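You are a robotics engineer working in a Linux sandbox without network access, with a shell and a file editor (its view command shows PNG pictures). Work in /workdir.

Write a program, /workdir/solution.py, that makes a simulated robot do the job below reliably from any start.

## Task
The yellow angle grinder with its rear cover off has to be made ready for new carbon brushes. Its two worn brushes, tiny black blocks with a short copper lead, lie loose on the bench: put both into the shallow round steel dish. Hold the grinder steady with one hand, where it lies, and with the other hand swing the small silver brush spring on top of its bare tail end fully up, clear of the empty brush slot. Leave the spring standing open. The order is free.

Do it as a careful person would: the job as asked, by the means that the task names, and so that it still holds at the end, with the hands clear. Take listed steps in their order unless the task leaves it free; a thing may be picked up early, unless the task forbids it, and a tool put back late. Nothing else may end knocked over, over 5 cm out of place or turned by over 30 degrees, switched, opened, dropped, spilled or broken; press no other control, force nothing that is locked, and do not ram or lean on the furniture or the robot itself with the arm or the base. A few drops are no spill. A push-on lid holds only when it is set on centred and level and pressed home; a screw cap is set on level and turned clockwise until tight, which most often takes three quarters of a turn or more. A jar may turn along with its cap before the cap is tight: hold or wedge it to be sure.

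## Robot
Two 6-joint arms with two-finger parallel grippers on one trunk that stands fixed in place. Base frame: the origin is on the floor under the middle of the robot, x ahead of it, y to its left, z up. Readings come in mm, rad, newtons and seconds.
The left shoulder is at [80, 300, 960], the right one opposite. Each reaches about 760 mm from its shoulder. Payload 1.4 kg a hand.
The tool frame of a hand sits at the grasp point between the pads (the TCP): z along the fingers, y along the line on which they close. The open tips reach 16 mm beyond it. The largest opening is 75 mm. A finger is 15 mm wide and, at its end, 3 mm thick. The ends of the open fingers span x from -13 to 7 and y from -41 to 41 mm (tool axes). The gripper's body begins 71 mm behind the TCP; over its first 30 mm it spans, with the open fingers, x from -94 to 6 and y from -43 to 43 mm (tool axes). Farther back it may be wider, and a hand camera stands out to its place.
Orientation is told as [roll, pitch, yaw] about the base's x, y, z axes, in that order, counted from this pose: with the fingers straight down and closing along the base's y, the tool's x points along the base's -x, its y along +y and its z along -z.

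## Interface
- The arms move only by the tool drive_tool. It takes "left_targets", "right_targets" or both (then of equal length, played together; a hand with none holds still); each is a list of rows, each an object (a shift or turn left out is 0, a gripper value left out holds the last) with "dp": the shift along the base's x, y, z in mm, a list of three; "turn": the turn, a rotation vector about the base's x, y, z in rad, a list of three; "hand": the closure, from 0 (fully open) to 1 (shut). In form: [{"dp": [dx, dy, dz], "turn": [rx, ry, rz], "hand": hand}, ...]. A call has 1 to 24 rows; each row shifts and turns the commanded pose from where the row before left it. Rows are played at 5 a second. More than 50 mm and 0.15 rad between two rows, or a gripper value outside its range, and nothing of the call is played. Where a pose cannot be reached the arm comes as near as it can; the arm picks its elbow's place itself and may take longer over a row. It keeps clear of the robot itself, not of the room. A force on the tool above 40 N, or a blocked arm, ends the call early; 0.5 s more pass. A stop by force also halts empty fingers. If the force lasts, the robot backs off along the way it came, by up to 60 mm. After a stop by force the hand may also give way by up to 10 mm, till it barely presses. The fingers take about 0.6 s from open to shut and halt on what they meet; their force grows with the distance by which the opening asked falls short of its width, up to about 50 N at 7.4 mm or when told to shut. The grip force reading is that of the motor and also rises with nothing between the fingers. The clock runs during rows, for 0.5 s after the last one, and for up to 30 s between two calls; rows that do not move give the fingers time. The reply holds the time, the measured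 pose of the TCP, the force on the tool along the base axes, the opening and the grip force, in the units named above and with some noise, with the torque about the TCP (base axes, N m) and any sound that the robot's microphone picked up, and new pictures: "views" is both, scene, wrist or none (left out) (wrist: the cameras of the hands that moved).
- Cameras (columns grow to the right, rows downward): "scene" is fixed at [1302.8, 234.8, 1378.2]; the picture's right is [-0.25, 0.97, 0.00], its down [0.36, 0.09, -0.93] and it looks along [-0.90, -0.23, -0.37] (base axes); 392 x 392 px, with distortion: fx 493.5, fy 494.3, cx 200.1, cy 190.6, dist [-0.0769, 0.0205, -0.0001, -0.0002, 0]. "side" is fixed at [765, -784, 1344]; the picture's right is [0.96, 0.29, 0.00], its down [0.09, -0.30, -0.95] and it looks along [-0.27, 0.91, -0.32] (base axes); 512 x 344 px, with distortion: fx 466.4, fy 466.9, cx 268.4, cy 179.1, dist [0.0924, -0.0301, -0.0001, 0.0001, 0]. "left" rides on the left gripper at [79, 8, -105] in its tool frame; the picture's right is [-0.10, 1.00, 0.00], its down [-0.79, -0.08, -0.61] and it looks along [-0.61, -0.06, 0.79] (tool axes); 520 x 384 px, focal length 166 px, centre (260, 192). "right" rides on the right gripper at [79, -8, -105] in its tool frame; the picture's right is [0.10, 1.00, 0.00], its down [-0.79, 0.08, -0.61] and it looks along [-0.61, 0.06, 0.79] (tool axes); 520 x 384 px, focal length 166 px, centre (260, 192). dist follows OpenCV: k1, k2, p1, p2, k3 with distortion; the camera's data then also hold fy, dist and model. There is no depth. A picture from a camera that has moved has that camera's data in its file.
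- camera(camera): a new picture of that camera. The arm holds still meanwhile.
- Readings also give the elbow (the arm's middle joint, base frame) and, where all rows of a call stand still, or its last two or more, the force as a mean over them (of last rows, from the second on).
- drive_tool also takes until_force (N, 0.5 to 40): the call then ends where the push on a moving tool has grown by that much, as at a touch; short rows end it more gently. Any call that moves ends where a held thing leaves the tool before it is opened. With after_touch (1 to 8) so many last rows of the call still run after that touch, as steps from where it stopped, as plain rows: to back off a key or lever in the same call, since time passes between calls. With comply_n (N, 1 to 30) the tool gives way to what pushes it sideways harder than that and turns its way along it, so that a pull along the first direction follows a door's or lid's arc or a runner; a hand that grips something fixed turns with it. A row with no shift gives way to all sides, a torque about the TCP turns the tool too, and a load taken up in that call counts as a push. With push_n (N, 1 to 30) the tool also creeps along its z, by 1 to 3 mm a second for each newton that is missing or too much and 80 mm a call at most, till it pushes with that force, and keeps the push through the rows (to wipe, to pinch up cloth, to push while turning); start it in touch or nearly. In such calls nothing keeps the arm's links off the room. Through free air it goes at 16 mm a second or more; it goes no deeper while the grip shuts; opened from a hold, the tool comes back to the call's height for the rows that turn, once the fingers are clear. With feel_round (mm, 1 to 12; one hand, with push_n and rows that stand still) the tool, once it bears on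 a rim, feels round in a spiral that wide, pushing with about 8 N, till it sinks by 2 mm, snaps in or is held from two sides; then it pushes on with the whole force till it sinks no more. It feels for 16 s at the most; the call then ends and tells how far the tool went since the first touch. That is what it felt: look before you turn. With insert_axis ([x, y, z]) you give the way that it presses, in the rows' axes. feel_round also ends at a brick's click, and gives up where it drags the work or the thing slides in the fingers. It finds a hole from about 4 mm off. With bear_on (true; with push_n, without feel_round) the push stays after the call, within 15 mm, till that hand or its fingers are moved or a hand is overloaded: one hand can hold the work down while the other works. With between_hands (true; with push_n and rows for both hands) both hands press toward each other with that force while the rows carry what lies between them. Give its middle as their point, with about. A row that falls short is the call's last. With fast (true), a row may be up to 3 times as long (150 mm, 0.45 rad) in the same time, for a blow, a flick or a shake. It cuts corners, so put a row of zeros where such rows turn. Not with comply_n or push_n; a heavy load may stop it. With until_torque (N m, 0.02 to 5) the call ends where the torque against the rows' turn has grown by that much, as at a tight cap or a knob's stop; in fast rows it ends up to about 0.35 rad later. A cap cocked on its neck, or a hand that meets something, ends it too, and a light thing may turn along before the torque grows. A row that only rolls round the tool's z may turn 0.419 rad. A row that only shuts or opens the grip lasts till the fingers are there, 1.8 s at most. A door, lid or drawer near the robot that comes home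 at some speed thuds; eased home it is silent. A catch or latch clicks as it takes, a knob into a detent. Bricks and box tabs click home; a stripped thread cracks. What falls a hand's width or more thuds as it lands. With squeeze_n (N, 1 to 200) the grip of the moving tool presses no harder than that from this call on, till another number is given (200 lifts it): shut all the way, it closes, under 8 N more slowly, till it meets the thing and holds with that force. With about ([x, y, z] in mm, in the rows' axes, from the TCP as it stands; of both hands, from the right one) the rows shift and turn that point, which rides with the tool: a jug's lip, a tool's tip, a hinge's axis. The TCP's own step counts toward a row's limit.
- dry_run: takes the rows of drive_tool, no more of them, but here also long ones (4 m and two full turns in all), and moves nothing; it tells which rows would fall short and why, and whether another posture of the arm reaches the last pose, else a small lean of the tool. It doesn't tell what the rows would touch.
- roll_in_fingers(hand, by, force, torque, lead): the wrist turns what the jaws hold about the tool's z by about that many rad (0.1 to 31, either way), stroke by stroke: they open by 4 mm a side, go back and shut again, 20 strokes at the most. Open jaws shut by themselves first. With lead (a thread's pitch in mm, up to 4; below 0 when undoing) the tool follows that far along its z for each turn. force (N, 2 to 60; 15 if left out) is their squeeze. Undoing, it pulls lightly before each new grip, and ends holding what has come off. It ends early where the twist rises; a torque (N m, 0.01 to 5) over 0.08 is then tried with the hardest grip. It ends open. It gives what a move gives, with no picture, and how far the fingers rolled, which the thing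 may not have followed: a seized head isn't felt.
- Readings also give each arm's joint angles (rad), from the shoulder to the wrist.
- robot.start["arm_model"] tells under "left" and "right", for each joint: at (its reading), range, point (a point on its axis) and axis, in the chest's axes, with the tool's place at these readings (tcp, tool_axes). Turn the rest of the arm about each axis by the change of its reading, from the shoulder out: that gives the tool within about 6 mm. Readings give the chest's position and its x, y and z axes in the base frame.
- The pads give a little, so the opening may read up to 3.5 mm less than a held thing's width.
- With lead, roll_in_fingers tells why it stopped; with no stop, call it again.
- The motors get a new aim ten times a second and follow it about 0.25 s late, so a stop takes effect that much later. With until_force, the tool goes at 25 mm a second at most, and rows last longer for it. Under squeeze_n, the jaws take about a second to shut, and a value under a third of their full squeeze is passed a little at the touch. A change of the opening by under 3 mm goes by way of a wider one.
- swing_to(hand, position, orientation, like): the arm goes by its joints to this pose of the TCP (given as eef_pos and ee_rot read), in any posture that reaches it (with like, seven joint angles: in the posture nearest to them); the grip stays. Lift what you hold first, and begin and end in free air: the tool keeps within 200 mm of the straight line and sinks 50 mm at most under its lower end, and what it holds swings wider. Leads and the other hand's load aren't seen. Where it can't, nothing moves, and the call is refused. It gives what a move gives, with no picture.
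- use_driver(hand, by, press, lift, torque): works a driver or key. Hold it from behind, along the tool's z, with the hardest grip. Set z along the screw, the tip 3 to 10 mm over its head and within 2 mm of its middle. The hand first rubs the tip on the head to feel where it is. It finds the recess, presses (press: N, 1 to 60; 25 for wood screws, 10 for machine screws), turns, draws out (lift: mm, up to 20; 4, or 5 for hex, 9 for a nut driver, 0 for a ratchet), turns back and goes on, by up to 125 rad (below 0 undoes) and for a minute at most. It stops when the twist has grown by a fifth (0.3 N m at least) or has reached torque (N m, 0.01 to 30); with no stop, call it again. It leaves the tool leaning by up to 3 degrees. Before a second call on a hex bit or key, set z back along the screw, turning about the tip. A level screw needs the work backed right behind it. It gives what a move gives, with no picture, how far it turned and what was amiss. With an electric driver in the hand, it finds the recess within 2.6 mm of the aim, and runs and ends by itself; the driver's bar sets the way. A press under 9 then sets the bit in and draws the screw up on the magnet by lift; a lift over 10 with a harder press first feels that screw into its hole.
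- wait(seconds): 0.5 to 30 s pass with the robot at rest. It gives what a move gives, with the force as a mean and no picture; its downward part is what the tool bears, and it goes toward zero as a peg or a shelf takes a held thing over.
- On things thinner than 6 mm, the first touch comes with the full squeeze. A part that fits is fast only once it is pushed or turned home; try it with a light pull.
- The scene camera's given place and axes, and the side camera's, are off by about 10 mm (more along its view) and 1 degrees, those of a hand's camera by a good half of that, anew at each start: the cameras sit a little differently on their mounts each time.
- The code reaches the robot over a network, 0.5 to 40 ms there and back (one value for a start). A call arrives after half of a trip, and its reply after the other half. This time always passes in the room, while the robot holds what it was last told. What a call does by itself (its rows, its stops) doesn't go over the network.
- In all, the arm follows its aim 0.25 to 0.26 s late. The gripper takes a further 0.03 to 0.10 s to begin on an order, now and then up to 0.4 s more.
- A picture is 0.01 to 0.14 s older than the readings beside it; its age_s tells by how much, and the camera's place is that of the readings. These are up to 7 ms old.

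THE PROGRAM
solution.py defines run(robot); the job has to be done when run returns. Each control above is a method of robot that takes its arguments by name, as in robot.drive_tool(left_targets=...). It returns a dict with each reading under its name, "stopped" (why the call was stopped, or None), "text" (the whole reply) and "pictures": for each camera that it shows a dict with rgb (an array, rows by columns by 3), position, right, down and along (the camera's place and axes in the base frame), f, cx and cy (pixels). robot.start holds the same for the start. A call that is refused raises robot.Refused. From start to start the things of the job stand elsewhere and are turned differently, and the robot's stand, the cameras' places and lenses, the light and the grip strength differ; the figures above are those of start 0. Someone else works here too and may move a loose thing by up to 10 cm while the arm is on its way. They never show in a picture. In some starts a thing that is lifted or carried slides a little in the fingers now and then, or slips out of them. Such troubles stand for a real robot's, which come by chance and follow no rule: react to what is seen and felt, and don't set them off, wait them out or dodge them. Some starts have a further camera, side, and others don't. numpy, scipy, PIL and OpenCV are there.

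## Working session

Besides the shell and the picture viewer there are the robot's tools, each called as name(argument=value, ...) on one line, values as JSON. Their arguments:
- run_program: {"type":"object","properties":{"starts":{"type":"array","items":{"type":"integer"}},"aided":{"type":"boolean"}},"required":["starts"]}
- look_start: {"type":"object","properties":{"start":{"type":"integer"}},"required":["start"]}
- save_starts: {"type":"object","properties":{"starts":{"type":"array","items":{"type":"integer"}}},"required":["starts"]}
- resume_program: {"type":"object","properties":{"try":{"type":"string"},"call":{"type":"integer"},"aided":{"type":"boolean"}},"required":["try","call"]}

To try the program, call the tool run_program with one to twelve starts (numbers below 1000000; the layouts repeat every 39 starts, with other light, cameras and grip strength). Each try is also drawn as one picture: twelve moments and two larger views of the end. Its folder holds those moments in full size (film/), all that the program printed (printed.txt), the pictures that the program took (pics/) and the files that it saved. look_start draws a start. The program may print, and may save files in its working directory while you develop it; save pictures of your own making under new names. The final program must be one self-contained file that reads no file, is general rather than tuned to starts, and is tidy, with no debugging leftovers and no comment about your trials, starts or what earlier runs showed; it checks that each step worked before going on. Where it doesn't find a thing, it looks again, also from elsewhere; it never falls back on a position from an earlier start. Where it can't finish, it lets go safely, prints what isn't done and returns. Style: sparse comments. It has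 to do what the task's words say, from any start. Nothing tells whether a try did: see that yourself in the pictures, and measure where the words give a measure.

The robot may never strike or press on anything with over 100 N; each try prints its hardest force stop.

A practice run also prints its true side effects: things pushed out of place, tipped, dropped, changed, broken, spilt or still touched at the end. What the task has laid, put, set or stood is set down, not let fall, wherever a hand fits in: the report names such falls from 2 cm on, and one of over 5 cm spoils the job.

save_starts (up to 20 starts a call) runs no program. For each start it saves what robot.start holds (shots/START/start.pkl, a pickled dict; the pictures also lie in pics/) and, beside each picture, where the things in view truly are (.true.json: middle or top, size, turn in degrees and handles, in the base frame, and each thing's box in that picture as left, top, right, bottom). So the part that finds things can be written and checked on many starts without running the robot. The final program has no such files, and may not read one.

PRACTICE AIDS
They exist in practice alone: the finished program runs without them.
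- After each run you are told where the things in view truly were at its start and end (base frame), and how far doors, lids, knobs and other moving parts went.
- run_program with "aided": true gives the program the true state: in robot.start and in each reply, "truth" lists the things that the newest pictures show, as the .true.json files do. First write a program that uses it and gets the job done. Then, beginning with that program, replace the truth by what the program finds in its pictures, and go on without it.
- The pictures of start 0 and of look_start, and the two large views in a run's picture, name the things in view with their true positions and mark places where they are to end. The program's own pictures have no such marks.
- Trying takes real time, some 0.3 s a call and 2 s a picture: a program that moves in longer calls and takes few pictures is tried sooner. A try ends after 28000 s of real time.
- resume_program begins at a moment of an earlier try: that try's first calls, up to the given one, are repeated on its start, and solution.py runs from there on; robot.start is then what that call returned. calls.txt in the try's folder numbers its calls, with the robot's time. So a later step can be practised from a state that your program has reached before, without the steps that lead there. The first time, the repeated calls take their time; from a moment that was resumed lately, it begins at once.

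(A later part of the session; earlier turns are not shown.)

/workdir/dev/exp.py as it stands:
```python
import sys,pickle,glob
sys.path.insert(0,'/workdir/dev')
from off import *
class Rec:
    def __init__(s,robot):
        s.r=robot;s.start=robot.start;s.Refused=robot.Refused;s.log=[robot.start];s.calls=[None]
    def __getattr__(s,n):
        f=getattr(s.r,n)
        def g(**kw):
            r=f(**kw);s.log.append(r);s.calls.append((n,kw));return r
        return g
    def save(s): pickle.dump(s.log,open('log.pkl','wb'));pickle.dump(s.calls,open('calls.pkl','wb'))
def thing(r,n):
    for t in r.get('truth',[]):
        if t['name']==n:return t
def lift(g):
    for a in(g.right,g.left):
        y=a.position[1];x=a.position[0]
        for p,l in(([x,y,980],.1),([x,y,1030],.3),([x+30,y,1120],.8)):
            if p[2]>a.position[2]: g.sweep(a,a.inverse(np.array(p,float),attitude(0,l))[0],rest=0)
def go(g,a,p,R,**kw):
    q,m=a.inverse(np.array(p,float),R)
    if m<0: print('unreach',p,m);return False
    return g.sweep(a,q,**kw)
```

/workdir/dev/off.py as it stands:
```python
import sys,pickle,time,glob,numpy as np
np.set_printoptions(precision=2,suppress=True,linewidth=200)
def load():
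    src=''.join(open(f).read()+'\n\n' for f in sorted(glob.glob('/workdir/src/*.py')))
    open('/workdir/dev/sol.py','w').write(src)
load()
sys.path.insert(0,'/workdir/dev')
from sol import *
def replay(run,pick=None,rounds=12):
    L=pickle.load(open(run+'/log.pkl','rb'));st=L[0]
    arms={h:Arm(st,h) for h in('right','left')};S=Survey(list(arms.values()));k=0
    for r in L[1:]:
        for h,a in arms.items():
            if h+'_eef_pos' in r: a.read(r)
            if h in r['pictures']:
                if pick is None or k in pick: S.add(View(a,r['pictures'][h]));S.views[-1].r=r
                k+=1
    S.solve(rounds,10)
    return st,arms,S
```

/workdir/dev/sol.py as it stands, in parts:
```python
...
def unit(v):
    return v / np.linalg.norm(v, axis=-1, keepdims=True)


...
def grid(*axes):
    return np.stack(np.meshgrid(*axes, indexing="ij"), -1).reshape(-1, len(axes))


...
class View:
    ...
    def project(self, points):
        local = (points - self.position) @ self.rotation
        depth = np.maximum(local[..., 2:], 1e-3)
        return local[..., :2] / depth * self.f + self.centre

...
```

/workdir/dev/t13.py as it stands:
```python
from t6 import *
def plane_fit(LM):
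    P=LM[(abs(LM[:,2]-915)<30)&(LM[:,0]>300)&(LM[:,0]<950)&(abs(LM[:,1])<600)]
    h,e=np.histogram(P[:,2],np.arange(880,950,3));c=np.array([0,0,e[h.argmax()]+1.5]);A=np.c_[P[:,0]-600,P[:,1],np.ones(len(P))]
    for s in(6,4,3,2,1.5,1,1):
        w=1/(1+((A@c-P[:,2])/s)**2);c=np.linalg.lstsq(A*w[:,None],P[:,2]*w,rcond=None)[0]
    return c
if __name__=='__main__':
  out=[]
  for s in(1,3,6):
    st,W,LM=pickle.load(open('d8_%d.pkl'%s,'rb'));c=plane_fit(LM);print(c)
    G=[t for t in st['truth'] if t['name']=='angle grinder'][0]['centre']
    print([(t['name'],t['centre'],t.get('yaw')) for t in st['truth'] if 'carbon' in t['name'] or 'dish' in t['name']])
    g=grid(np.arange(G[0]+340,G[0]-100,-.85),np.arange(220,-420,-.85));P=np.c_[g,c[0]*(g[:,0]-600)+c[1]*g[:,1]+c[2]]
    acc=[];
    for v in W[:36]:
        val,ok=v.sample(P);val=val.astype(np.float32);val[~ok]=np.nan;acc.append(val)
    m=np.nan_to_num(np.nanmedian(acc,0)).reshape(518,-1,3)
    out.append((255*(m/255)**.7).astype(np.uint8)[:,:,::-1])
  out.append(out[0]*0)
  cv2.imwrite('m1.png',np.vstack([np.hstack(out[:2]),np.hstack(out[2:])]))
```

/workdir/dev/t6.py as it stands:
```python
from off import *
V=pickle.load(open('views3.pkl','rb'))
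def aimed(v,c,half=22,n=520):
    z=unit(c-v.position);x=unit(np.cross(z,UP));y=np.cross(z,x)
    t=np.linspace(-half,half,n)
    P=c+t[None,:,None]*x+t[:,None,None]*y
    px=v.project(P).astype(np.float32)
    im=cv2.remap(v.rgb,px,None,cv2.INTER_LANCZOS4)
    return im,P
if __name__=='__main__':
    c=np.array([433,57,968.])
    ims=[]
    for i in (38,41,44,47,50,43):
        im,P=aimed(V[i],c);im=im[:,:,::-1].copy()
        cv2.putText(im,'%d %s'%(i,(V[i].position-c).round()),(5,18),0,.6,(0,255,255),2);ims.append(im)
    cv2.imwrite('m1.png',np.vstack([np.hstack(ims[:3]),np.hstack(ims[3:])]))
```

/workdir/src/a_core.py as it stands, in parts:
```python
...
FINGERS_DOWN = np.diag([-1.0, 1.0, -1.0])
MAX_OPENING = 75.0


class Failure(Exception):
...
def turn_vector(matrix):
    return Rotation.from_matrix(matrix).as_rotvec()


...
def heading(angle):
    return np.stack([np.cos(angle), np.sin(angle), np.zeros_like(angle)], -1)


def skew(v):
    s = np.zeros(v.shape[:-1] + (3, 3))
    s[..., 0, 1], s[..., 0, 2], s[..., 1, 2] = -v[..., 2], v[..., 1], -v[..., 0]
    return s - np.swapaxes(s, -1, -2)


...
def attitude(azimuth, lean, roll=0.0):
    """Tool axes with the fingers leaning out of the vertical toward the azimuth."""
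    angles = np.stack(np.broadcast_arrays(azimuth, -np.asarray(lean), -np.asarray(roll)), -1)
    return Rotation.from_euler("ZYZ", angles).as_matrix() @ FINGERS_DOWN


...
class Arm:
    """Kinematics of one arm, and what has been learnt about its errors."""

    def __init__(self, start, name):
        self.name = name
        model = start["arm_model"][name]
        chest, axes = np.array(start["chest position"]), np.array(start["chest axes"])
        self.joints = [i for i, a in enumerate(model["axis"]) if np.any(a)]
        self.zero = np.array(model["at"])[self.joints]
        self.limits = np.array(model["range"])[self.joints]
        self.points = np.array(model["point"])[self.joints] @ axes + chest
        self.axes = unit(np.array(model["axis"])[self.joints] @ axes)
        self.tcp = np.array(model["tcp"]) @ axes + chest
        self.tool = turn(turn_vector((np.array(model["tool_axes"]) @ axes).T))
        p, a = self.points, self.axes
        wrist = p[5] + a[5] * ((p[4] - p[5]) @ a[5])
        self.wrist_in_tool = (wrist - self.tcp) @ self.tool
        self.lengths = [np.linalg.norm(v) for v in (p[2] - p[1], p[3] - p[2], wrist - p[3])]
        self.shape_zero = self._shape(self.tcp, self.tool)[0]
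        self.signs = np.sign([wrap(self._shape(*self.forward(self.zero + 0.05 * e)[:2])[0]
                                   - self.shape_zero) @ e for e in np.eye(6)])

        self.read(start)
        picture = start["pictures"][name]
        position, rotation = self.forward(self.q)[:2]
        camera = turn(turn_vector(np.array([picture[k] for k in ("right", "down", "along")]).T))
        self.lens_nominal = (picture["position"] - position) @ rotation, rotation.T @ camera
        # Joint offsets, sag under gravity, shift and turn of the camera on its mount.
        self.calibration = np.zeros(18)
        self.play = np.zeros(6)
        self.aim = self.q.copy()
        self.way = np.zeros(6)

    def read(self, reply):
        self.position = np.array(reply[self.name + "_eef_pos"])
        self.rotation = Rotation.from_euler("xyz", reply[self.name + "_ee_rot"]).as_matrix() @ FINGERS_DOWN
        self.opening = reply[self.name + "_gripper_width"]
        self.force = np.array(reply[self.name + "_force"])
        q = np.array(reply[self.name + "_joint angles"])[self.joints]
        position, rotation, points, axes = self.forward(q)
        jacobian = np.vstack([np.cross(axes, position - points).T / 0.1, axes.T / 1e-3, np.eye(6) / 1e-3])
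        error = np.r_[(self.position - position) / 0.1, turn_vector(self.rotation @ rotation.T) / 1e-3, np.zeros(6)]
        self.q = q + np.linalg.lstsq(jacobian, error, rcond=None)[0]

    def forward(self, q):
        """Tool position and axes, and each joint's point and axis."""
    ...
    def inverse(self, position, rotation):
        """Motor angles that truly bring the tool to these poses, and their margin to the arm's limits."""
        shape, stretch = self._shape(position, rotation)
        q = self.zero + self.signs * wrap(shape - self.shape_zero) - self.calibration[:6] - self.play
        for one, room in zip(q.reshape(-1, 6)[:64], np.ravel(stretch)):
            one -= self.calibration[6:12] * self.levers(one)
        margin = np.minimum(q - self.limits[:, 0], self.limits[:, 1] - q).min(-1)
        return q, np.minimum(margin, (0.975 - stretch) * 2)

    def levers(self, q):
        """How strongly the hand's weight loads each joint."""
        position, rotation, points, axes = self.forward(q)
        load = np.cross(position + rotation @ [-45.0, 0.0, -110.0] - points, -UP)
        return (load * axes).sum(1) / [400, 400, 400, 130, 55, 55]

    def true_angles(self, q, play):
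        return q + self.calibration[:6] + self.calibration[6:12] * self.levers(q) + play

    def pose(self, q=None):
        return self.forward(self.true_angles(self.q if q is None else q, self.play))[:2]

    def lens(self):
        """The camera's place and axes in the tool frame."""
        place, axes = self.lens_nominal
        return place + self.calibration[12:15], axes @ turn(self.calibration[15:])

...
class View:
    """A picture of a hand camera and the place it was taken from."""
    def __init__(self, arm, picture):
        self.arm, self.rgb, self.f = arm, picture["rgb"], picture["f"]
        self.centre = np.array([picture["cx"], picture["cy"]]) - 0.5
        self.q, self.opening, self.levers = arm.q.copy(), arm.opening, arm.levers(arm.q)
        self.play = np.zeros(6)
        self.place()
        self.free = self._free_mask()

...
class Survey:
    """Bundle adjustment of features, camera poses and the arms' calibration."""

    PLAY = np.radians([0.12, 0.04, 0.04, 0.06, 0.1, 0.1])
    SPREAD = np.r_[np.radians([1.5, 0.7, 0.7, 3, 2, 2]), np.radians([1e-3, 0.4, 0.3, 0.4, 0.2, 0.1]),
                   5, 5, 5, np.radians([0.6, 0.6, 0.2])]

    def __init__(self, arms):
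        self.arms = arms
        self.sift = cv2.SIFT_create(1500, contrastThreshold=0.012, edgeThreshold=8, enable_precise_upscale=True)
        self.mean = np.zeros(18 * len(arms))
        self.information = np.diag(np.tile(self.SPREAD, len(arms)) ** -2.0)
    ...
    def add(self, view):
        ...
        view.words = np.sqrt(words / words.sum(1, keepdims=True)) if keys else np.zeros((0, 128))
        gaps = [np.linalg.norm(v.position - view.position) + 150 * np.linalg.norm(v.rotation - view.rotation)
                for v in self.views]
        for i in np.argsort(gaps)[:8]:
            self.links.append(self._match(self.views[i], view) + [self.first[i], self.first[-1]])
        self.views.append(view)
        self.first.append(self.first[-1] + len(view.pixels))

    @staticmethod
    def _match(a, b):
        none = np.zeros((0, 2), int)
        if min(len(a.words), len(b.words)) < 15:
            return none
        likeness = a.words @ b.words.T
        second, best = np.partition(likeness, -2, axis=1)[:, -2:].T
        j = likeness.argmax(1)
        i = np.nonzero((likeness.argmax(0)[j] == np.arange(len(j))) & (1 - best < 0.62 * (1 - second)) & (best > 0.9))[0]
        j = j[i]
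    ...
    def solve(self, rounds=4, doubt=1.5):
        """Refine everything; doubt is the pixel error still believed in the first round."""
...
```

View /workdir/dev/m1.png

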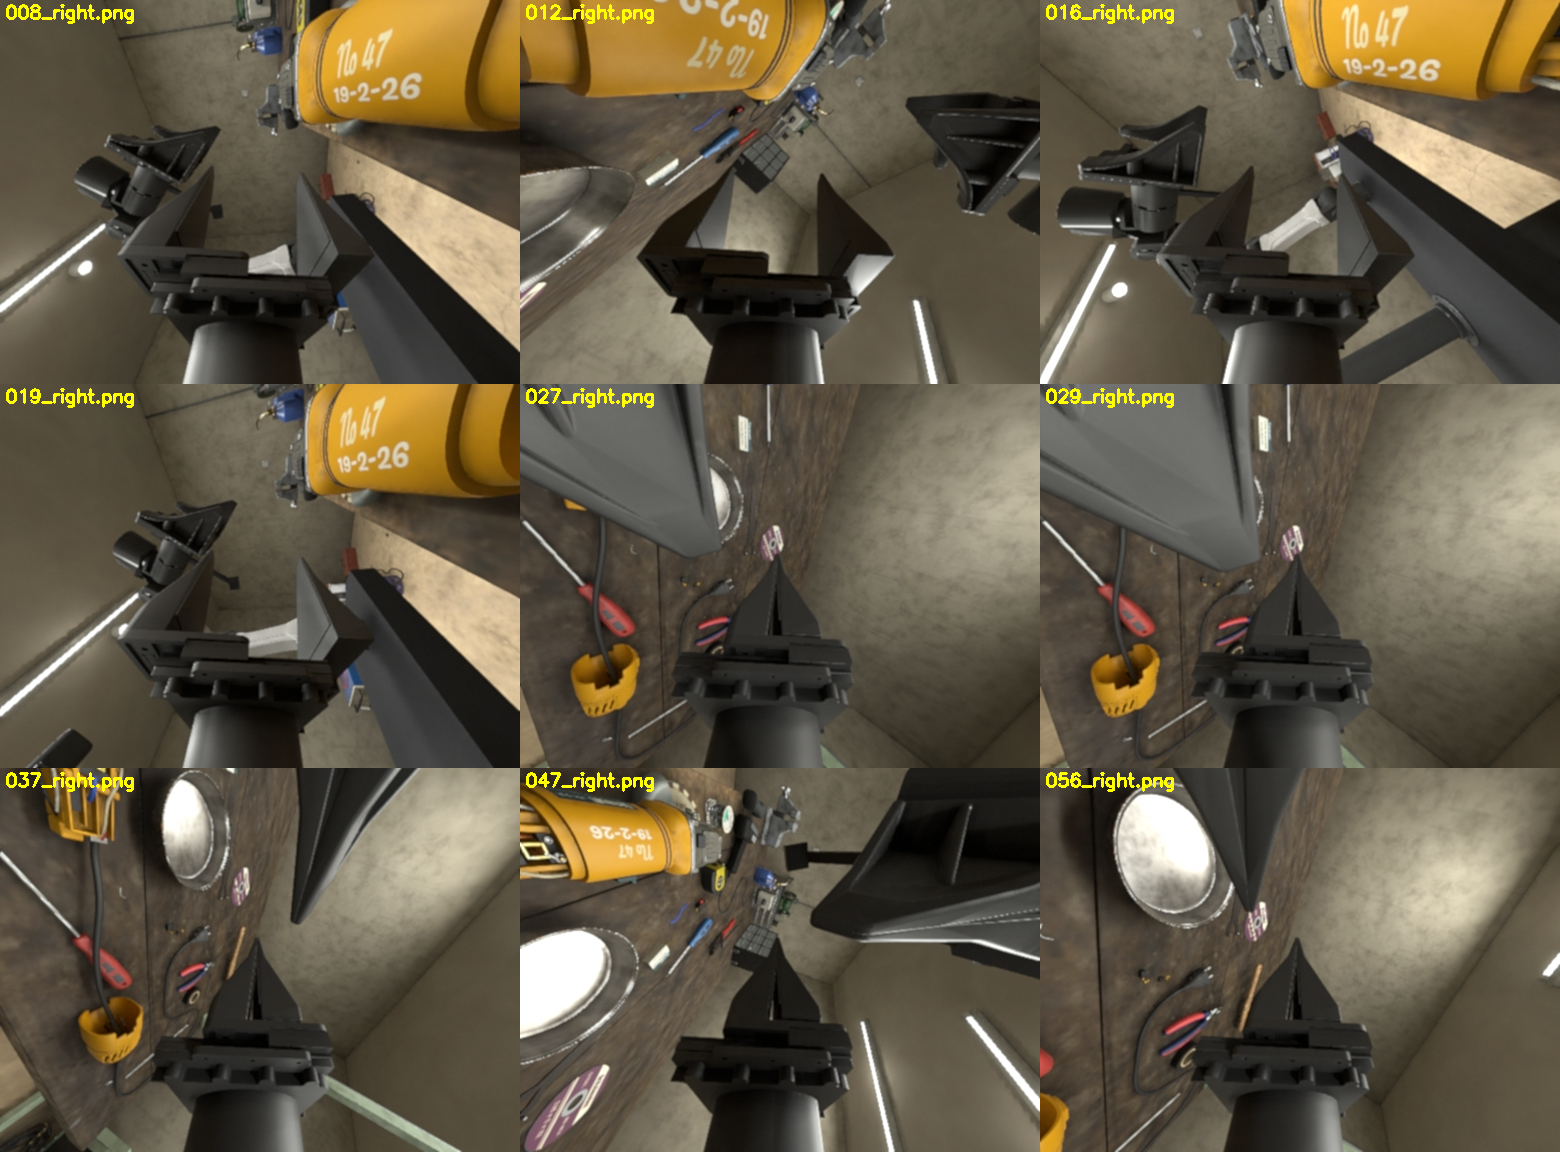

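```bash
cd /workdir/dev; python - <<'E'
import pickle,numpy as np
np.set_printoptions(precision=2,suppress=True,linewidth=200)
D=pickle.load(open('/workdir/runs/009_start3/D.pkl','rb'))
q0=D[0][1]
for i,(a,q,f) in enumerate(D): print(i,np.degrees(q-q0),np.degrees(a-q),f)
L=pickle.load(open('/workdir/runs/009_start3/log.pkl','rb'))
print(L[20]['text'])
E
```

```text
0 [0. 0. 0. 0. 0. 0.] [-0.01  0.72 -0.85  0.08  0.09  0.09] [-8.  -5.  -5.3]
1 [-0.02  0.04 -0.03 -0.05 -0.02  0.02] [ 0.11  0.78 -0.73  0.23  0.21  0.17] [-0.4 -0.8 -0.5]
2 [-0.    0.34 -0.21  0.27  0.    0.03] [ 0.19  0.57 -0.44  0.01  0.29  0.26] [-4.4 -2.3 -2.3]
3 [-0.    0.33 -0.19  0.25  0.    0.03] [ 0.29  0.68 -0.36  0.13  0.39  0.36] [ 1.3 -0.3  1.1]
4 [ 0.15  0.6  -0.29  0.42  0.31  0.4 ] [ 0.23  0.52 -0.17  0.06  0.18  0.09] [-4.  -1.7 -2. ]
5 [ 0.2   0.66 -0.27  0.42  0.32  0.39] [ 0.29  0.56 -0.08  0.16  0.27  0.19] [-2.5 -1.9 -0.4]
6 [ 0.26  0.77 -0.    0.4   0.3   0.41] [ 0.33  0.54 -0.25  0.28  0.39  0.28] [-5.1 -3.4 -3.8]
7 [0.34 0.78 0.17 0.32 0.36 0.47] [ 0.35  0.64 -0.33  0.46  0.43  0.32] [-3.  -2.  -0.7]
8 [0.64 1.09 0.12 0.56 0.92 0.71] [ 0.15  0.42 -0.18  0.32 -0.03  0.18] [1.5 0.  0.1]
9 [0.64 1.12 0.1  0.61 0.87 0.67] [ 0.25  0.5  -0.06  0.37  0.12  0.32] [ 0.1 -1.4 -0.5]
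10 [0.72 1.17 0.2  0.74 0.79 0.87] [ 0.27  0.55 -0.05  0.34  0.3   0.21] [-6.1 -3.2 -3. ]
11 [0.93 1.27 0.23 0.76 1.17 0.87] [0.16 0.55 0.02 0.42 0.02 0.32] [-1.  -2.3  0.1]
12 [0.96 1.43 0.23 1.15 1.16 0.96] [0.22 0.48 0.12 0.13 0.13 0.33] [-2.1 -1.3 -1.4]
13 [0.99 1.41 0.29 1.11 1.19 0.97] [0.3  0.61 0.16 0.27 0.2  0.42] [ 1.6 -0.5  2. ]
14 [0.96 1.55 0.23 1.24 1.15 0.94] [0.23 0.36 0.11 0.04 0.15 0.35] [-2.9 -1.7 -1.8]
15 [0.93 1.52 0.26 1.27 1.07 0.99] [ 0.16  0.3  -0.02 -0.09  0.12  0.19] [-0.8 -0.3  0.2]
16 [0.93 1.52 0.25 1.27 1.12 1.  ] [ 0.06  0.2  -0.11 -0.19 -0.03  0.09] [-1.2 -0.9 -1.2]
17 [0.89 1.54 0.08 1.32 1.12 0.98] [-0.    0.08 -0.03 -0.34 -0.12  0.01] [-4.1 -1.9 -2.6]
18 [0.71 1.52 0.1  1.24 0.9  0.97] [ 0.08 -0.   -0.16 -0.36 -0.01 -0.08] [-6.5 -1.7 -3.4]
19 [0.8  1.47 0.11 1.08 0.98 0.98] [-0.11 -0.06 -0.26 -0.3  -0.19 -0.19] [-2.2 -0.2 -2.1]
20 [0.75 1.49 0.11 1.03 0.99 1.  ] [-0.16 -0.17 -0.37 -0.35 -0.3  -0.32] [-0.8 -0.3 -1.2]
21 [0.7  1.43 0.11 0.4  0.77 0.69] [-0.21 -0.21 -0.47  0.17 -0.18 -0.1 ] [2.4 1.6 0.4]
22 [0.58 1.47 0.04 0.42 0.68 0.59] [-0.19 -0.36 -0.49  0.05 -0.19 -0.1 ] [-1.   0.2 -2.5]
23 [ 0.48  1.45 -0.22  0.53  0.57  0.65] [-0.2  -0.43 -0.34 -0.15 -0.18 -0.26] [-0.6  0.6 -0.5]
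24 [ 0.46  1.41 -0.37  0.16  0.61  0.61] [-0.27 -0.49 -0.28  0.12 -0.31 -0.32] [5.2 2.3 1.6]
25 [ 0.33  1.41 -0.43  0.21  0.58  0.6 ] [-0.24 -0.6  -0.33 -0.04 -0.39 -0.42] [-0.9  0.6 -1.9]
26 [ 0.13  1.3  -0.78  0.02  0.28  0.17] [-0.14 -0.58 -0.07  0.06 -0.19 -0.08] [5.9 2.3 1.8]
27 [ 0.13  1.32 -0.82  0.11  0.28  0.15] [-0.24 -0.7  -0.13 -0.13 -0.29 -0.16] [-0.8 -0.1 -1.2]
28 [ 0.07  1.18 -0.85 -0.1   0.3   0.18] [-0.28 -0.66 -0.2  -0.02 -0.41 -0.29] [3.1 1.6 1.1]
29 [ 0.01  1.2  -0.99 -0.08  0.34  0.1 ] [-0.32 -0.78 -0.16 -0.15 -0.55 -0.31] [-1.2  0.  -3.3]
30 [-0.19  1.12 -1.06 -0.1  -0.11 -0.34] [-0.22 -0.8  -0.2  -0.22 -0.2   0.03] [ 2.   1.6 -0.9]
31 [-0.23  1.07 -1.09 -0.08 -0.07 -0.31] [-0.28 -0.85 -0.26 -0.34 -0.34 -0.1 ] [ 1.   0.7 -0.9]
32 [-0.4   0.79 -1.08 -0.23 -0.31 -0.3 ] [-0.21 -0.67 -0.38 -0.29 -0.2  -0.21] [ 0.3  0.6 -1.3]
33 [-0.46  0.73 -1.42 -0.21 -0.28 -0.33] [-0.25 -0.72 -0.14 -0.41 -0.33 -0.28] [5.6 3.5 1.2]
34 [-0.46  0.74 -1.46 -0.23 -0.34 -0.35] [-0.36 -0.82 -0.19 -0.49 -0.37 -0.36] [ 1.6  1.6 -1.4]
35 [-0.55  0.69 -1.83 -0.26 -0.31 -0.35] [-0.37 -0.87  0.08 -0.56 -0.5  -0.46] [6.4 2.9 3. ]
36 [-0.71  0.45 -1.79 -0.51 -0.71 -0.76] [-0.3  -0.73 -0.07 -0.41 -0.2  -0.15] [-1.7 -0.2 -2.4]
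37 [-0.86  0.38 -1.81 -0.55 -0.8  -0.8 ] [-0.25 -0.77 -0.14 -0.47 -0.21 -0.21] [-1.2 -0.2 -2.1]
38 [-0.78  0.24 -1.7  -0.89 -0.69 -0.76] [-0.23 -0.52 -0.16 -0.03 -0.21 -0.16] [-2.  -1.4 -2.5]
39 [-0.81  0.21 -1.68 -0.93 -0.72 -0.79] [-0.11 -0.4  -0.07  0.1  -0.09 -0.02] [4.4 1.6 3.3]
40 [-0.75  0.25 -1.71 -0.58 -0.71 -0.81] [-0.06 -0.33  0.06 -0.15 -0.    0.09] [ 1.   1.3 -0.1]
41 [-0.68  0.21 -1.59 -0.67 -0.68 -0.75] [-0.04 -0.2   0.04  0.04  0.07  0.14] [5.7 2.3 4.7]
42 [-0.63  0.21 -1.57 -0.66 -0.5  -0.6 ] [ 0.02 -0.1   0.11  0.14 -0.01  0.09] [6.1 2.9 4.2]
43 [-0.69  0.26 -1.38 -0.1  -0.46 -0.55] [ 0.18 -0.05  0.03 -0.32  0.05  0.14] [2.4 0.7 1.5]
44 [-0.52  0.24 -1.3  -0.17 -0.44 -0.53] [ 0.11  0.07  0.05 -0.15  0.13  0.21] [ 1.6 -0.2  0.5]
45 [-0.53  0.2  -0.99 -0.35 -0.44 -0.53] [ 0.22  0.21 -0.17  0.12  0.23  0.31] [5.6 0.5 4.4]
46 [-0.19  0.28 -1.07 -0.24 -0.03 -0.13] [-0.03  0.23  0.02  0.12 -0.08  0.01] [-4.4 -2.9 -1.5]
47 [-0.23  0.29 -1.09 -0.09 -0.12 -0.11] [0.12 0.33 0.13 0.07 0.11 0.1 ] [-1.1 -1.1  0.1]
48 [-0.22  0.28 -1.07 -0.09 -0.12 -0.11] [0.21 0.43 0.22 0.17 0.21 0.2 ] [-0.8  0.1  0.5]
49 [-0.19  0.27 -0.67 -0.16 -0.13 -0.14] [ 0.28  0.54 -0.09  0.33  0.32  0.33] [-4.3 -1.9 -1.6]
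50 [-0.08  0.57 -0.68  0.33  0.08  0.19] [ 0.27  0.35  0.02 -0.05  0.21  0.1 ] [5.  2.8 3. ]
51 [ 0.05  0.67 -0.6   0.44  0.2   0.26] [ 0.24  0.35  0.05 -0.06  0.19  0.13] [-2.1 -1.4 -1.3]
52 [ 0.17  0.66 -0.58  0.45  0.17  0.3 ] [0.22 0.46 0.12 0.03 0.32 0.19] [-4.  -2.1 -2.2]
53 [ 0.22  0.63 -0.52  0.39  0.18  0.3 ] [0.27 0.58 0.16 0.18 0.41 0.29] [0.9 0.  1. ]
54 [ 0.46  0.63 -0.38  0.43  0.81  0.5 ] [ 0.13  0.68  0.13  0.25 -0.11  0.19] [ 0.8 -0.5  2.2]
55 [ 0.46  1.04 -0.39  0.8   0.76  0.47] [ 0.23  0.38  0.24 -0.03  0.03  0.31] [-2.2 -2.  -0.6]
56 [ 0.48  1.   -0.25  0.75  0.76  0.48] [0.31 0.52 0.19 0.13 0.13 0.4 ] [3.3 1.6 4.2]
57 [0.5  1.03 0.02 0.74 0.77 0.48] [0.39 0.59 0.02 0.24 0.22 0.51] [1.2 0.3 3. ]
58 [0.71 1.04 0.22 0.75 0.73 0.79] [ 0.28  0.68 -0.07  0.32  0.37  0.29] [-2.1 -0.6 -0.1]
59 [0.73 1.51 0.05 1.35 0.77 0.81] [ 0.36  0.3   0.2  -0.18  0.42  0.38] [-4.1 -2.7 -1.9]
60 [0.85 1.46 0.12 1.34 0.8  0.88] [ 0.34  0.46  0.23 -0.06  0.49  0.4 ] [-0.6 -1.   1.9]
61 [0.97 1.47 0.44 1.22 1.09 1.31] [0.31 0.54 0.   0.16 0.3  0.08] [ 1.4 -0.2  2.3]
62 [0.98 1.5  0.45 1.25 1.06 1.27] [ 0.3   0.52 -0.    0.13  0.33  0.12] [ 0.1 -1.3  2. ]
63 [1.01 1.48 0.52 1.2  1.08 1.28] [ 0.28  0.53 -0.07  0.17  0.31  0.11] [0.4 0.1 1.6]
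64 [1.   1.49 0.51 1.2  1.08 1.27] [ 0.29  0.53 -0.07  0.18  0.31  0.12] [ 0.1 -0.1  1.1]
time_s: 21.3
left_eef_pos: [335.3, 301.7, 1119.7]
left_ee_rot: [0.002, -0.792, -0.002]
left_force: [0.6, -1.0, 3.1]
left_moment: [0.0, 0.01, 0.04]
left_gripper_width: 75.0
left_finger_force: 0.0
left_joint angles: [-0.007, -0.421, 0.0, 1.744, 1.026, 1.566, -0.007]
left_elbow: [-29.3, 299.4, 1202.9]
right_eef_pos: [501.6, -109.8, 1038.6]
right_ee_rot: [0.059, -0.731, 0.309]
right_force: [-1.2, -0.9, -1.2]
right_moment: [0.01, -0.01, 0.04]
right_gripper_width: 75.0
right_finger_force: 0.1
right_joint angles: [0.401, 0.319, 0.0, 1.347, 0.74, 1.573, 0.068]
right_elbow: [155.3, -259.6, 1213.5]
right joints allow a turn about the tool's z of: [1.92, -2.094]
chest position: [-0.0, 0.2, 960.0]
chest axes: [[1.0, 0.0, 0.0], [0.0, 1.0, 0.0], [0.0, 0.0, 1.0]]
```

```bash
cd /workdir/dev; cat > t16.py <<'E'
from t13 import *
rows=[]
for s in(1,3,6):
    st,W,LM=pickle.load(open('d8_%d.pkl'%s,'rb'));ims=[]
    for vs in(W[:36],W[36:]):
        m=np.percentile([v.rgb for v in vs],80,axis=0)[:,:,::-1];v=vs[0];print(np.ptp([v.opening for v in vs]))
        m=(255*(m/255)**.6).astype(np.uint8)
        for sd in(-1,1):
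            T=np.array([[7,37.5,16],[-4,37.5,16],[7,37.5,-20],[7,39,16]])*[1,sd,1]
            px=v.project(v.tool_position+T@v.tool_rotation.T);c=px[0].round().astype(int)
            im=cv2.resize(m[c[1]-12:c[1]+20,c[0]-16:c[0]+16],None,fx=12,fy=12,interpolation=cv2.INTER_CUBIC)
            for p in px: cv2.circle(im,tuple((((p-c+[16,12])+.5)*12).astype(int)),2,(0,255,0),-1)
            ims.append(im)
    rows.append(np.hstack(ims))
cv2.imwrite('m1.png',np.vstack(rows))
E
python t16.py
```

```text
0.0
0.0
0.0
0.0
0.0
0.0
```

View /workdir/dev/m1.png

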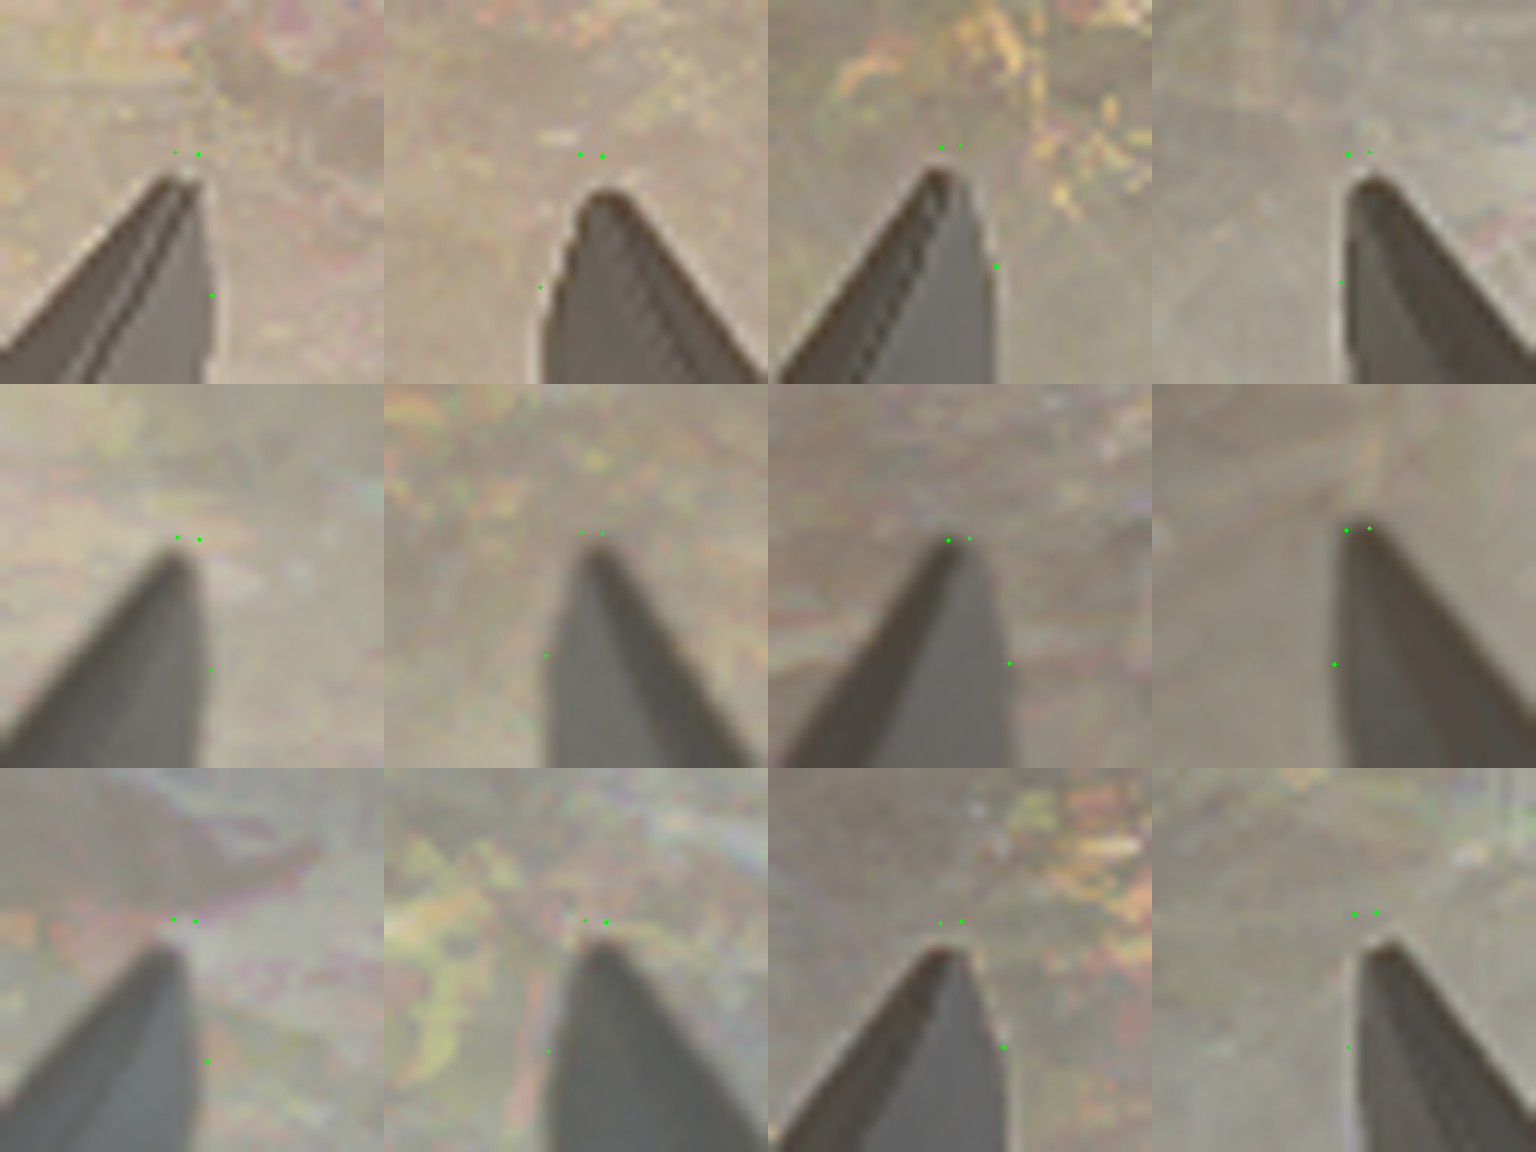

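```bash
cd /workdir/dev; cat > t17.py <<'E'
from t13 import *
from scipy.optimize import minimize
D=[]
for s in(1,3,6):
    st,W,LM=pickle.load(open('d8_%d.pkl'%s,'rb'))
    for vs in(W[:36],W[36:]):
        m=np.percentile([v.rgb.mean(2) for v in vs],80,axis=0);D.append((vs[0],ndimage.gaussian_filter(np.log(m+10),.7)))
def outline(v,O,sd):
    T=O*[1,sd,1]+[0,sd*v.opening/2,0];px=v.project(v.tool_position+T@v.tool_rotation.T)
    P=[];N=[]
    for a,b in zip(px,px[1:]):
        n=unit((b-a)[::-1]*[1,-1]);n*=np.sign(n@((a+b)/2-px.mean(0)));t=np.linspace(0,1,9)[1:-1,None];P.append(a+t*(b-a));N.append(np.tile(n,(7,1)))
    return np.vstack(P),np.vstack(N)
def sc(m,P,N): 
    f=lambda p:ndimage.map_coordinates(m,p.T[::-1],order=1)
    return (f(P+N)-f(P-N)).mean()
def fit(O):
    tot=0;S=[]
    for v,m in D:
        for sd in(-1,1):
            P,N=outline(v,O,sd);G=grid(np.arange(-4,4,.1),np.arange(-4,4,.1));Q=(P[None]+G[:,None]).reshape(-1,2);NN=np.tile(N,(len(G),1))
            f=lambda p:ndimage.map_coordinates(m,p.T[::-1],order=1)
            r=(f(Q+NN)-f(Q-NN)).reshape(len(G),-1).mean(1);tot+=r.max();S.append(G[r.argmax()]*[sd if 0 else 1,1])
    return tot,np.array(S).reshape(-1,4)
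O=np.array([[-8,0,11.],[5,0,15],[5,2.5,15],[7,5,-10]])
for O in ([[-8,0,12.],[5,0,15],[5,2.5,15],[7,5,-10]],[[-6,0,14.],[5,0,15],[5,2.,15],[7,4,-5]],[[-6,0,14.],[5,0,15],[5,2.,15],[7,5,-5]],[[-6,0,14.],[5,0.3,15],[5,2.5,15],[7,6,-5]],[[-6,0,14.],[5,0.3,15],[5,2.,15],[7,7,-5]]):
    t,S=fit(np.array(O));print(t,S.mean(0));print(S)
E
python t17.py
```

```text
6.472499859342643 [-0.38 -0.95  0.18 -1.18]
[[ 0.1 -1.   0.8 -0.2]
 [-0.6 -0.3  0.  -0.8]
 [-0.3 -1.1  0.1 -1.5]
 [-0.2 -3.1 -0.5 -3.4]
 [-0.7 -0.1  0.  -1. ]
 [-0.6 -0.1  0.7 -0.2]]
6.55306610176013 [-0.72 -1.    0.58 -1.2 ]
[[-0.2 -1.   1.2 -0.2]
 [-1.1 -0.3  0.3 -0.8]
 [-0.7 -1.1  0.6 -1.5]
 [-0.6 -3.  -0.1 -3.4]
 [-0.8 -0.5  0.3 -1. ]
 [-0.9 -0.1  1.2 -0.3]]
6.489723876367649 [-0.42 -0.78  0.32 -1.05]
[[-0.1 -0.5  0.9 -0.1]
 [-0.6 -0.3  0.2 -0.4]
 [-0.4 -1.   0.3 -1.4]
 [-0.3 -2.8 -0.4 -3.3]
 [-0.7  0.   0.1 -1. ]
 [-0.4 -0.1  0.8 -0.1]]
6.315541908585968 [ 0.12 -0.62 -0.1  -0.65]
[[ 0.5 -0.1  0.5  0.6]
 [-0.1 -0.3 -0.2  0.1]
 [ 0.1 -1.  -0.2 -1.1]
 [ 0.2 -2.3 -0.8 -3.1]
 [-0.1  0.1 -0.3 -1. ]
 [ 0.1 -0.1  0.4  0.6]]
5.699553086907222 [ 0.08 -0.57 -0.05 -0.62]
[[ 0.6 -0.1  0.4  0.7]
 [-0.2 -0.2 -0.2  0.1]
 [ 0.1 -1.  -0.1 -1.1]
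 [ 0.1 -2.2 -0.7 -3.1]
 [-0.1  0.1 -0.1 -1. ]
 [ 0.   0.   0.4  0.7]]
```

```bash
cd /workdir; python - <<'E'
s=open('src/a_core.py').read()
s=s.replace('''        self.read(start)
        picture = start["pictures"][name]''','''        self.q, self.play = self.zero, np.zeros(6)
        self.read(start)
        self.play = np.zeros(6)
        picture = start["pictures"][name]''')
s=s.replace('''        self.calibration = np.zeros(18)
        self.play = np.zeros(6)
        self.aim = self.q.copy()
        self.way = np.zeros(6)
''','''        self.calibration = np.zeros(18)
        self.aim = self.q.copy()
''')
s=s.replace('''        self.q = q + np.linalg.lstsq(jacobian, error, rcond=None)[0]
''','''        q = q + np.linalg.lstsq(jacobian, error, rcond=None)[0]
        self.q, self.play = q, np.clip(self.play - (q - self.q), -self.BACKLASH, self.BACKLASH)
''')
s=s.replace('''    """Kinematics of one arm, and what has been learnt about its errors."""
''','''    """Kinematics of one arm, and what has been learnt about its errors."""

    BACKLASH = np.radians([0.13, 0, 0, 0, 0, 0])
''')
s=s.replace('''        for one, room in zip(q.reshape(-1, 6)[:64], np.ravel(stretch)):
            one -= self.calibration[6:12] * self.levers(one)
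''','''        if q.ndim == 1:
            q = q - self.calibration[6:12] * self.levers(q)
''')
s=s.replace('''    def true_angles(self, q, play):
        return q + self.calibration[:6] + self.calibration[6:12] * self.levers(q) + play

    def pose(self, q=None):
        return self.forward(self.true_angles(self.q if q is None else q, self.play))[:2]
''','''    def true_angles(self, q):
        return q + self.calibration[:6] + self.calibration[6:12] * self.levers(q) + self.play

    def pose(self, q=None):
        return self.forward(self.true_angles(self.q if q is None else q))[:2]
''')
s=s.replace("self.q, self.opening, self.levers = arm.q.copy(), arm.opening, arm.levers(arm.q)","self.q, self.opening, self.levers = arm.q + arm.play, arm.opening, arm.levers(arm.q)")
s=s.replace("PLAY = np.radians([0.12, 0.04","PLAY = np.radians([0.07, 0.04")
s=s.replace('''    @staticmethod
    def _match(a, b):''','''    def sight_fingers(self, arm):
        """Pin the camera on its mount by where the open fingertips show in its pictures."""
        views = [v for v in self.views if v.arm is arm and v.opening > MAX_OPENING - 2]
        bright = np.percentile([v.rgb.mean(2) for v in views], 80, axis=0)
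        image = ndimage.gaussian_filter(np.log(np.minimum(bright, np.percentile(bright, 60)) + 10), 0.7)
        view, k = views[0], 18 * self.arms.index(arm) + 12
        shifts = grid(np.arange(-7, 7, 0.1), np.arange(-7, 7, 0.1))
        for side in (-1, 1):
            outline = (FINGERTIP_OUTLINE + [0, MAX_OPENING / 2, 0]) * [1, side, 1]
            corners = view.project(view.tool_position + outline @ view.tool_rotation.T)
            contrast = np.zeros(len(shifts))
            for a, b in zip(corners, corners[1:]):
                normal = unit((b - a)[::-1] * [1, -1])
                normal *= np.sign(normal @ (a + b - 2 * corners.mean(0)))
                for point in np.linspace(a, b, 9)[1:-1]:
                    outside, inside = (ndimage.map_coordinates(image, (point + n + shifts).T[::-1], order=1)
                                       for n in (normal, -normal))
                    contrast += (outside - inside) / 21
            if contrast.max() < 0.12:
                continue
            place, axes = arm.lens()
            local = (outline[1] - place) @ axes
            by_local = np.c_[np.eye(2), -local[:2] / local[2]] * view.f / local[2]
            jacobian = np.zeros((2, len(self.mean)))
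            jacobian[:, k:k + 6] = by_local @ np.hstack([-axes.T, skew(local)])
            now = np.concatenate([a.calibration for a in self.arms])
            error = shifts[contrast.argmax()] + jacobian @ (now - self.mean)
            self.information = self.information + jacobian.T @ jacobian / 0.4 ** 2
            self.mean = self.mean + np.linalg.solve(self.information, jacobian.T @ error / 0.4 ** 2)

    @staticmethod
    def _match(a, b):''')
s=s.replace('''MAX_OPENING = 75.0
''','''MAX_OPENING = 75.0
FINGERTIP_OUTLINE = np.array([[-5.5, 0, 14.3], [5.5, 0.3, 15.3], [5.5, 2.5, 15.3], [7.5, 6, -4.7]])
''')
open('src/a_core.py','w').write(s)
E
cat > src/b_rig.py <<'E'
class Rig:
    """Moves the arms in the calibrated frame and takes their pictures."""

    LAG = np.radians([0.22, 0.55, 0.12, 0.2, 0.2, 0.2])

    def __init__(self, robot):
        self.robot = robot
        self.right, self.left = Arm(robot.start, "right"), Arm(robot.start, "left")
        self.survey = Survey([self.right, self.left])
        self.reply = robot.start

    def drive(self, arm, aims, opening=None, rest=1, **options):
        """Play a path of motor angles; return whether it ran to its end."""
        poses = [arm.forward(q)[:2] for q in [arm.aim, *aims]]
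        rows = [{"dp": (b[0] - a[0]).tolist(), "turn": turn_vector(b[1] @ a[1].T).tolist()}
                for a, b in zip(poses, poses[1:])]
        rows += [{"dp": [0, 0, 0]} for _ in range(rest)]
        if opening is not None:
            rows[0]["hand"] = float(np.clip(1 - opening / MAX_OPENING, 0, 1))
        for k in range(0, len(rows), 24):
            self.reply = self.robot.drive_tool(**{arm.name + "_targets": rows[k:k + 24]}, **options)
            self.right.read(self.reply)
            self.left.read(self.reply)
            if self.reply["stopped"] or "out of reach" in self.reply["text"]:
                arm.aim = arm.q.copy()
                return False
        if len(aims):
            arm.aim = np.array(aims[-1])
        return True

    def sweep(self, arm, q, pace=1.0, **options):
        """Go to these motor angles along a straight line in joint space."""
        for n in range(1, 200):
            aims = np.linspace(arm.aim, q, n + 1)
            poses = [arm.forward(a)[:2] for a in aims]
            if all(np.linalg.norm(b[0] - a[0]) < 35 * pace and np.linalg.norm(turn_vector(b[1] @ a[1].T)) < 0.13
                   for a, b in zip(poses, poses[1:])):
                return self.drive(arm, aims[1:], **options)

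    def look(self, arm):
        view = View(arm, self.robot.camera(camera=arm.name)["pictures"][arm.name])
        self.survey.add(view)
        return view
E
cat >> dev/exp.py <<'E'
LOOKS=[(0.05,400,1150,0,1.15,0),(0.45,420,1130,.3,.65,.6),(0.85,480,1130,-.3,.7,-.5),(0.65,560,1120,-.4,1.1,-.9),(0.4,560,1080,0,.75,0),(0.05,550,1090,.6,.8,.7),(0.2,460,1070,.2,.5,-.3)]
def first(g):
    lift(g)
    for a,sg in((g.left,-1),(g.right,1)):
        for az,r,z,yaw,lean,roll in LOOKS if sg>0 else LOOKS[::-1][1:]:
            p=a.points[0]*[1,1,0]+r*heading(sg*az)+[0,0,z]
            if go(g,a,p,attitude(sg*(az+yaw),lean,sg*roll),rest=2): g.look(a)
    g.survey.solve(12,10)
    for a in(g.left,g.right):g.survey.sight_fingers(a)
    g.survey.solve(3)
def plane_fit(LM):
    P=LM[(abs(LM[:,2]-915)<30)&(LM[:,0]>300)&(LM[:,0]<950)&(abs(LM[:,1])<600)]
    h,e=np.histogram(P[:,2],np.arange(880,950,3));c=np.array([0,0,e[h.argmax()]+1.5]);A=np.c_[P[:,0]-600,P[:,1],np.ones(len(P))]
    for s in(6,4,3,2,1.5,1,1):
        w=1/(1+((A@c-P[:,2])/s)**2);c=np.linalg.lstsq(A*w[:,None],P[:,2]*w,rcond=None)[0]
    return c,(abs(A@c-P[:,2])<2).sum()
def dump(g,name='state.pkl'):
    r,s=g.robot,g.survey.sift;g.robot=g.survey.sift=None;pickle.dump(g,open(name,'wb'));g.robot,g.survey.sift=r,s
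def undump(f,robot):
    g=pickle.load(open(f,'rb'));g.robot=robot;g.survey.sift=Survey([]).sift;return g
E
cat > solution.py <<'E'
import sys;sys.path.insert(0,'/workdir/dev')
from exp import *
def run(robot):
    rec=Rec(robot);g=Rig(rec);first(g);a=g.right
    print([v.support for v in g.survey.views]);print(g.right.calibration,g.left.calibration);print(np.sqrt(np.diag(np.linalg.inv(g.survey.learnt))))
    print(plane_fit(g.survey.landmarks),len(rec.log))
    dump(g);rec.save()
E
python - <<'E'
import sys;sys.path.insert(0,'/workdir/dev')
from exp import *
st=pickle.load(open('/workdir/shots/1/start.pkl','rb'));a=Arm(st,'right')
for az,r,z,yaw,lean,roll in LOOKS:
    p=a.points[0]*[1,1,0]+r*heading(az)+[0,0,z];R=attitude(az+yaw,lean,roll);print(p,a.inverse(p,R),p+R@a.lens()[0])
E
```

```text
[ 459.5  -280.01 1150.  ] (array([ 0.05, -0.24,  1.76,  0.47,  1.57, -0.  ]), np.float64(1.065730563724493)) [ 332.98 -294.44 1120.6 ]
[ 438.19 -117.31 1130.  ] (array([0.33, 0.34, 0.91, 1.29, 1.32, 0.25]), np.float64(0.2417592847703378)) [ 325.87 -170.31 1170.69]
[ 376.79   60.61 1130.  ] (array([ 0.95,  0.74,  0.24,  1.5 ,  1.83, -0.18]), np.float64(-0.05237492496610785)) [ 300.59  -38.71 1167.51]
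[ 505.81   38.9  1120.  ] (array([ 0.84,  0.52,  1.02,  0.59,  2.09, -0.61]), np.float64(0.5244544384543193)) [ 413.79  -53.44 1129.19]
[ 575.79  -81.93 1080.  ] (array([ 0.4 ,  0.9 ,  0.24,  1.25,  1.57, -0.  ]), np.float64(-0.14692321080357185)) [ 460.59 -139.41 1102.41]
[ 609.31 -272.51 1090.  ] (array([-0.11,  0.92,  0.24,  1.34,  1.06,  0.12]), np.float64(-0.4362023057977187)) [ 486.68 -309.79 1115.51]
[ 510.83 -208.61 1070.  ] (array([ 0.21,  0.54,  0.8 ,  1.31,  1.48, -0.47]), np.float64(0.22431541129614607)) [ 418.11 -281.47 1126.34]
```

```bash
cd /workdir; sed -i 's/^LOOKS=.*/LOOKS=[(0.05,400,1150,0,1.15,0),(0.45,420,1130,.3,.65,.6),(0.85,470,1110,-.3,.7,-.5),(0.65,570,1120,-.4,1.15,-.9),(0.4,560,1070,0,.8,0),(0.05,540,1080,.5,.95,.8),(0.2,460,1070,.2,.5,-.3)]/' dev/exp.py; python - <<'E'
import sys;sys.path.insert(0,'/workdir/dev')
from exp import *
st=pickle.load(open('/workdir/shots/1/start.pkl','rb'));a=Arm(st,'right');print(a.limits)
for az,r,z,yaw,lean,roll in LOOKS:
    p=a.points[0]*[1,1,0]+r*heading(az)+[0,0,z];R=attitude(az+yaw,lean,roll);print(p,a.inverse(p,R),p+R@a.lens()[0])
E
```

```text
[[-2.58  3.02]
 [-1.54  2.06]
 [ 0.03  3.05]
 [-1.54  1.54]
 [ 0.03  3.11]
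 [-2.06  2.06]]
[ 459.5  -280.01 1150.  ] (array([ 0.05, -0.24,  1.76,  0.47,  1.57, -0.  ]), np.float64(1.065730563724493)) [ 332.98 -294.44 1120.6 ]
[ 438.19 -117.31 1130.  ] (array([0.33, 0.34, 0.91, 1.29, 1.32, 0.25]), np.float64(0.2417592847703378)) [ 325.87 -170.31 1170.69]
[ 370.19   53.1  1110.  ] (array([ 0.96,  0.47,  0.82,  1.19,  1.83, -0.18]), np.float64(0.2723594047479938)) [ 293.99  -46.22 1147.51]
[ 513.77   44.96 1120.  ] (array([ 0.84,  0.52,  1.05,  0.49,  2.1 , -0.63]), np.float64(0.5736913277453772)) [ 421.44  -47.47 1123.58]
[ 575.79  -81.93 1070.  ] (array([ 0.4 ,  0.7 ,  0.67,  0.97,  1.57, -0.  ]), np.float64(0.13614092561623692)) [ 459.71 -139.79 1085.96]
[ 599.33 -273.01 1080.  ] (array([-0.13,  0.57,  0.96,  0.79,  1.03,  0.36]), np.float64(0.4419682799679221)) [ 470.55 -292.31 1091.14]
[ 510.83 -208.61 1070.  ] (array([ 0.21,  0.54,  0.8 ,  1.31,  1.48, -0.47]), np.float64(0.22431541129614607)) [ 418.11 -281.47 1126.34]
```

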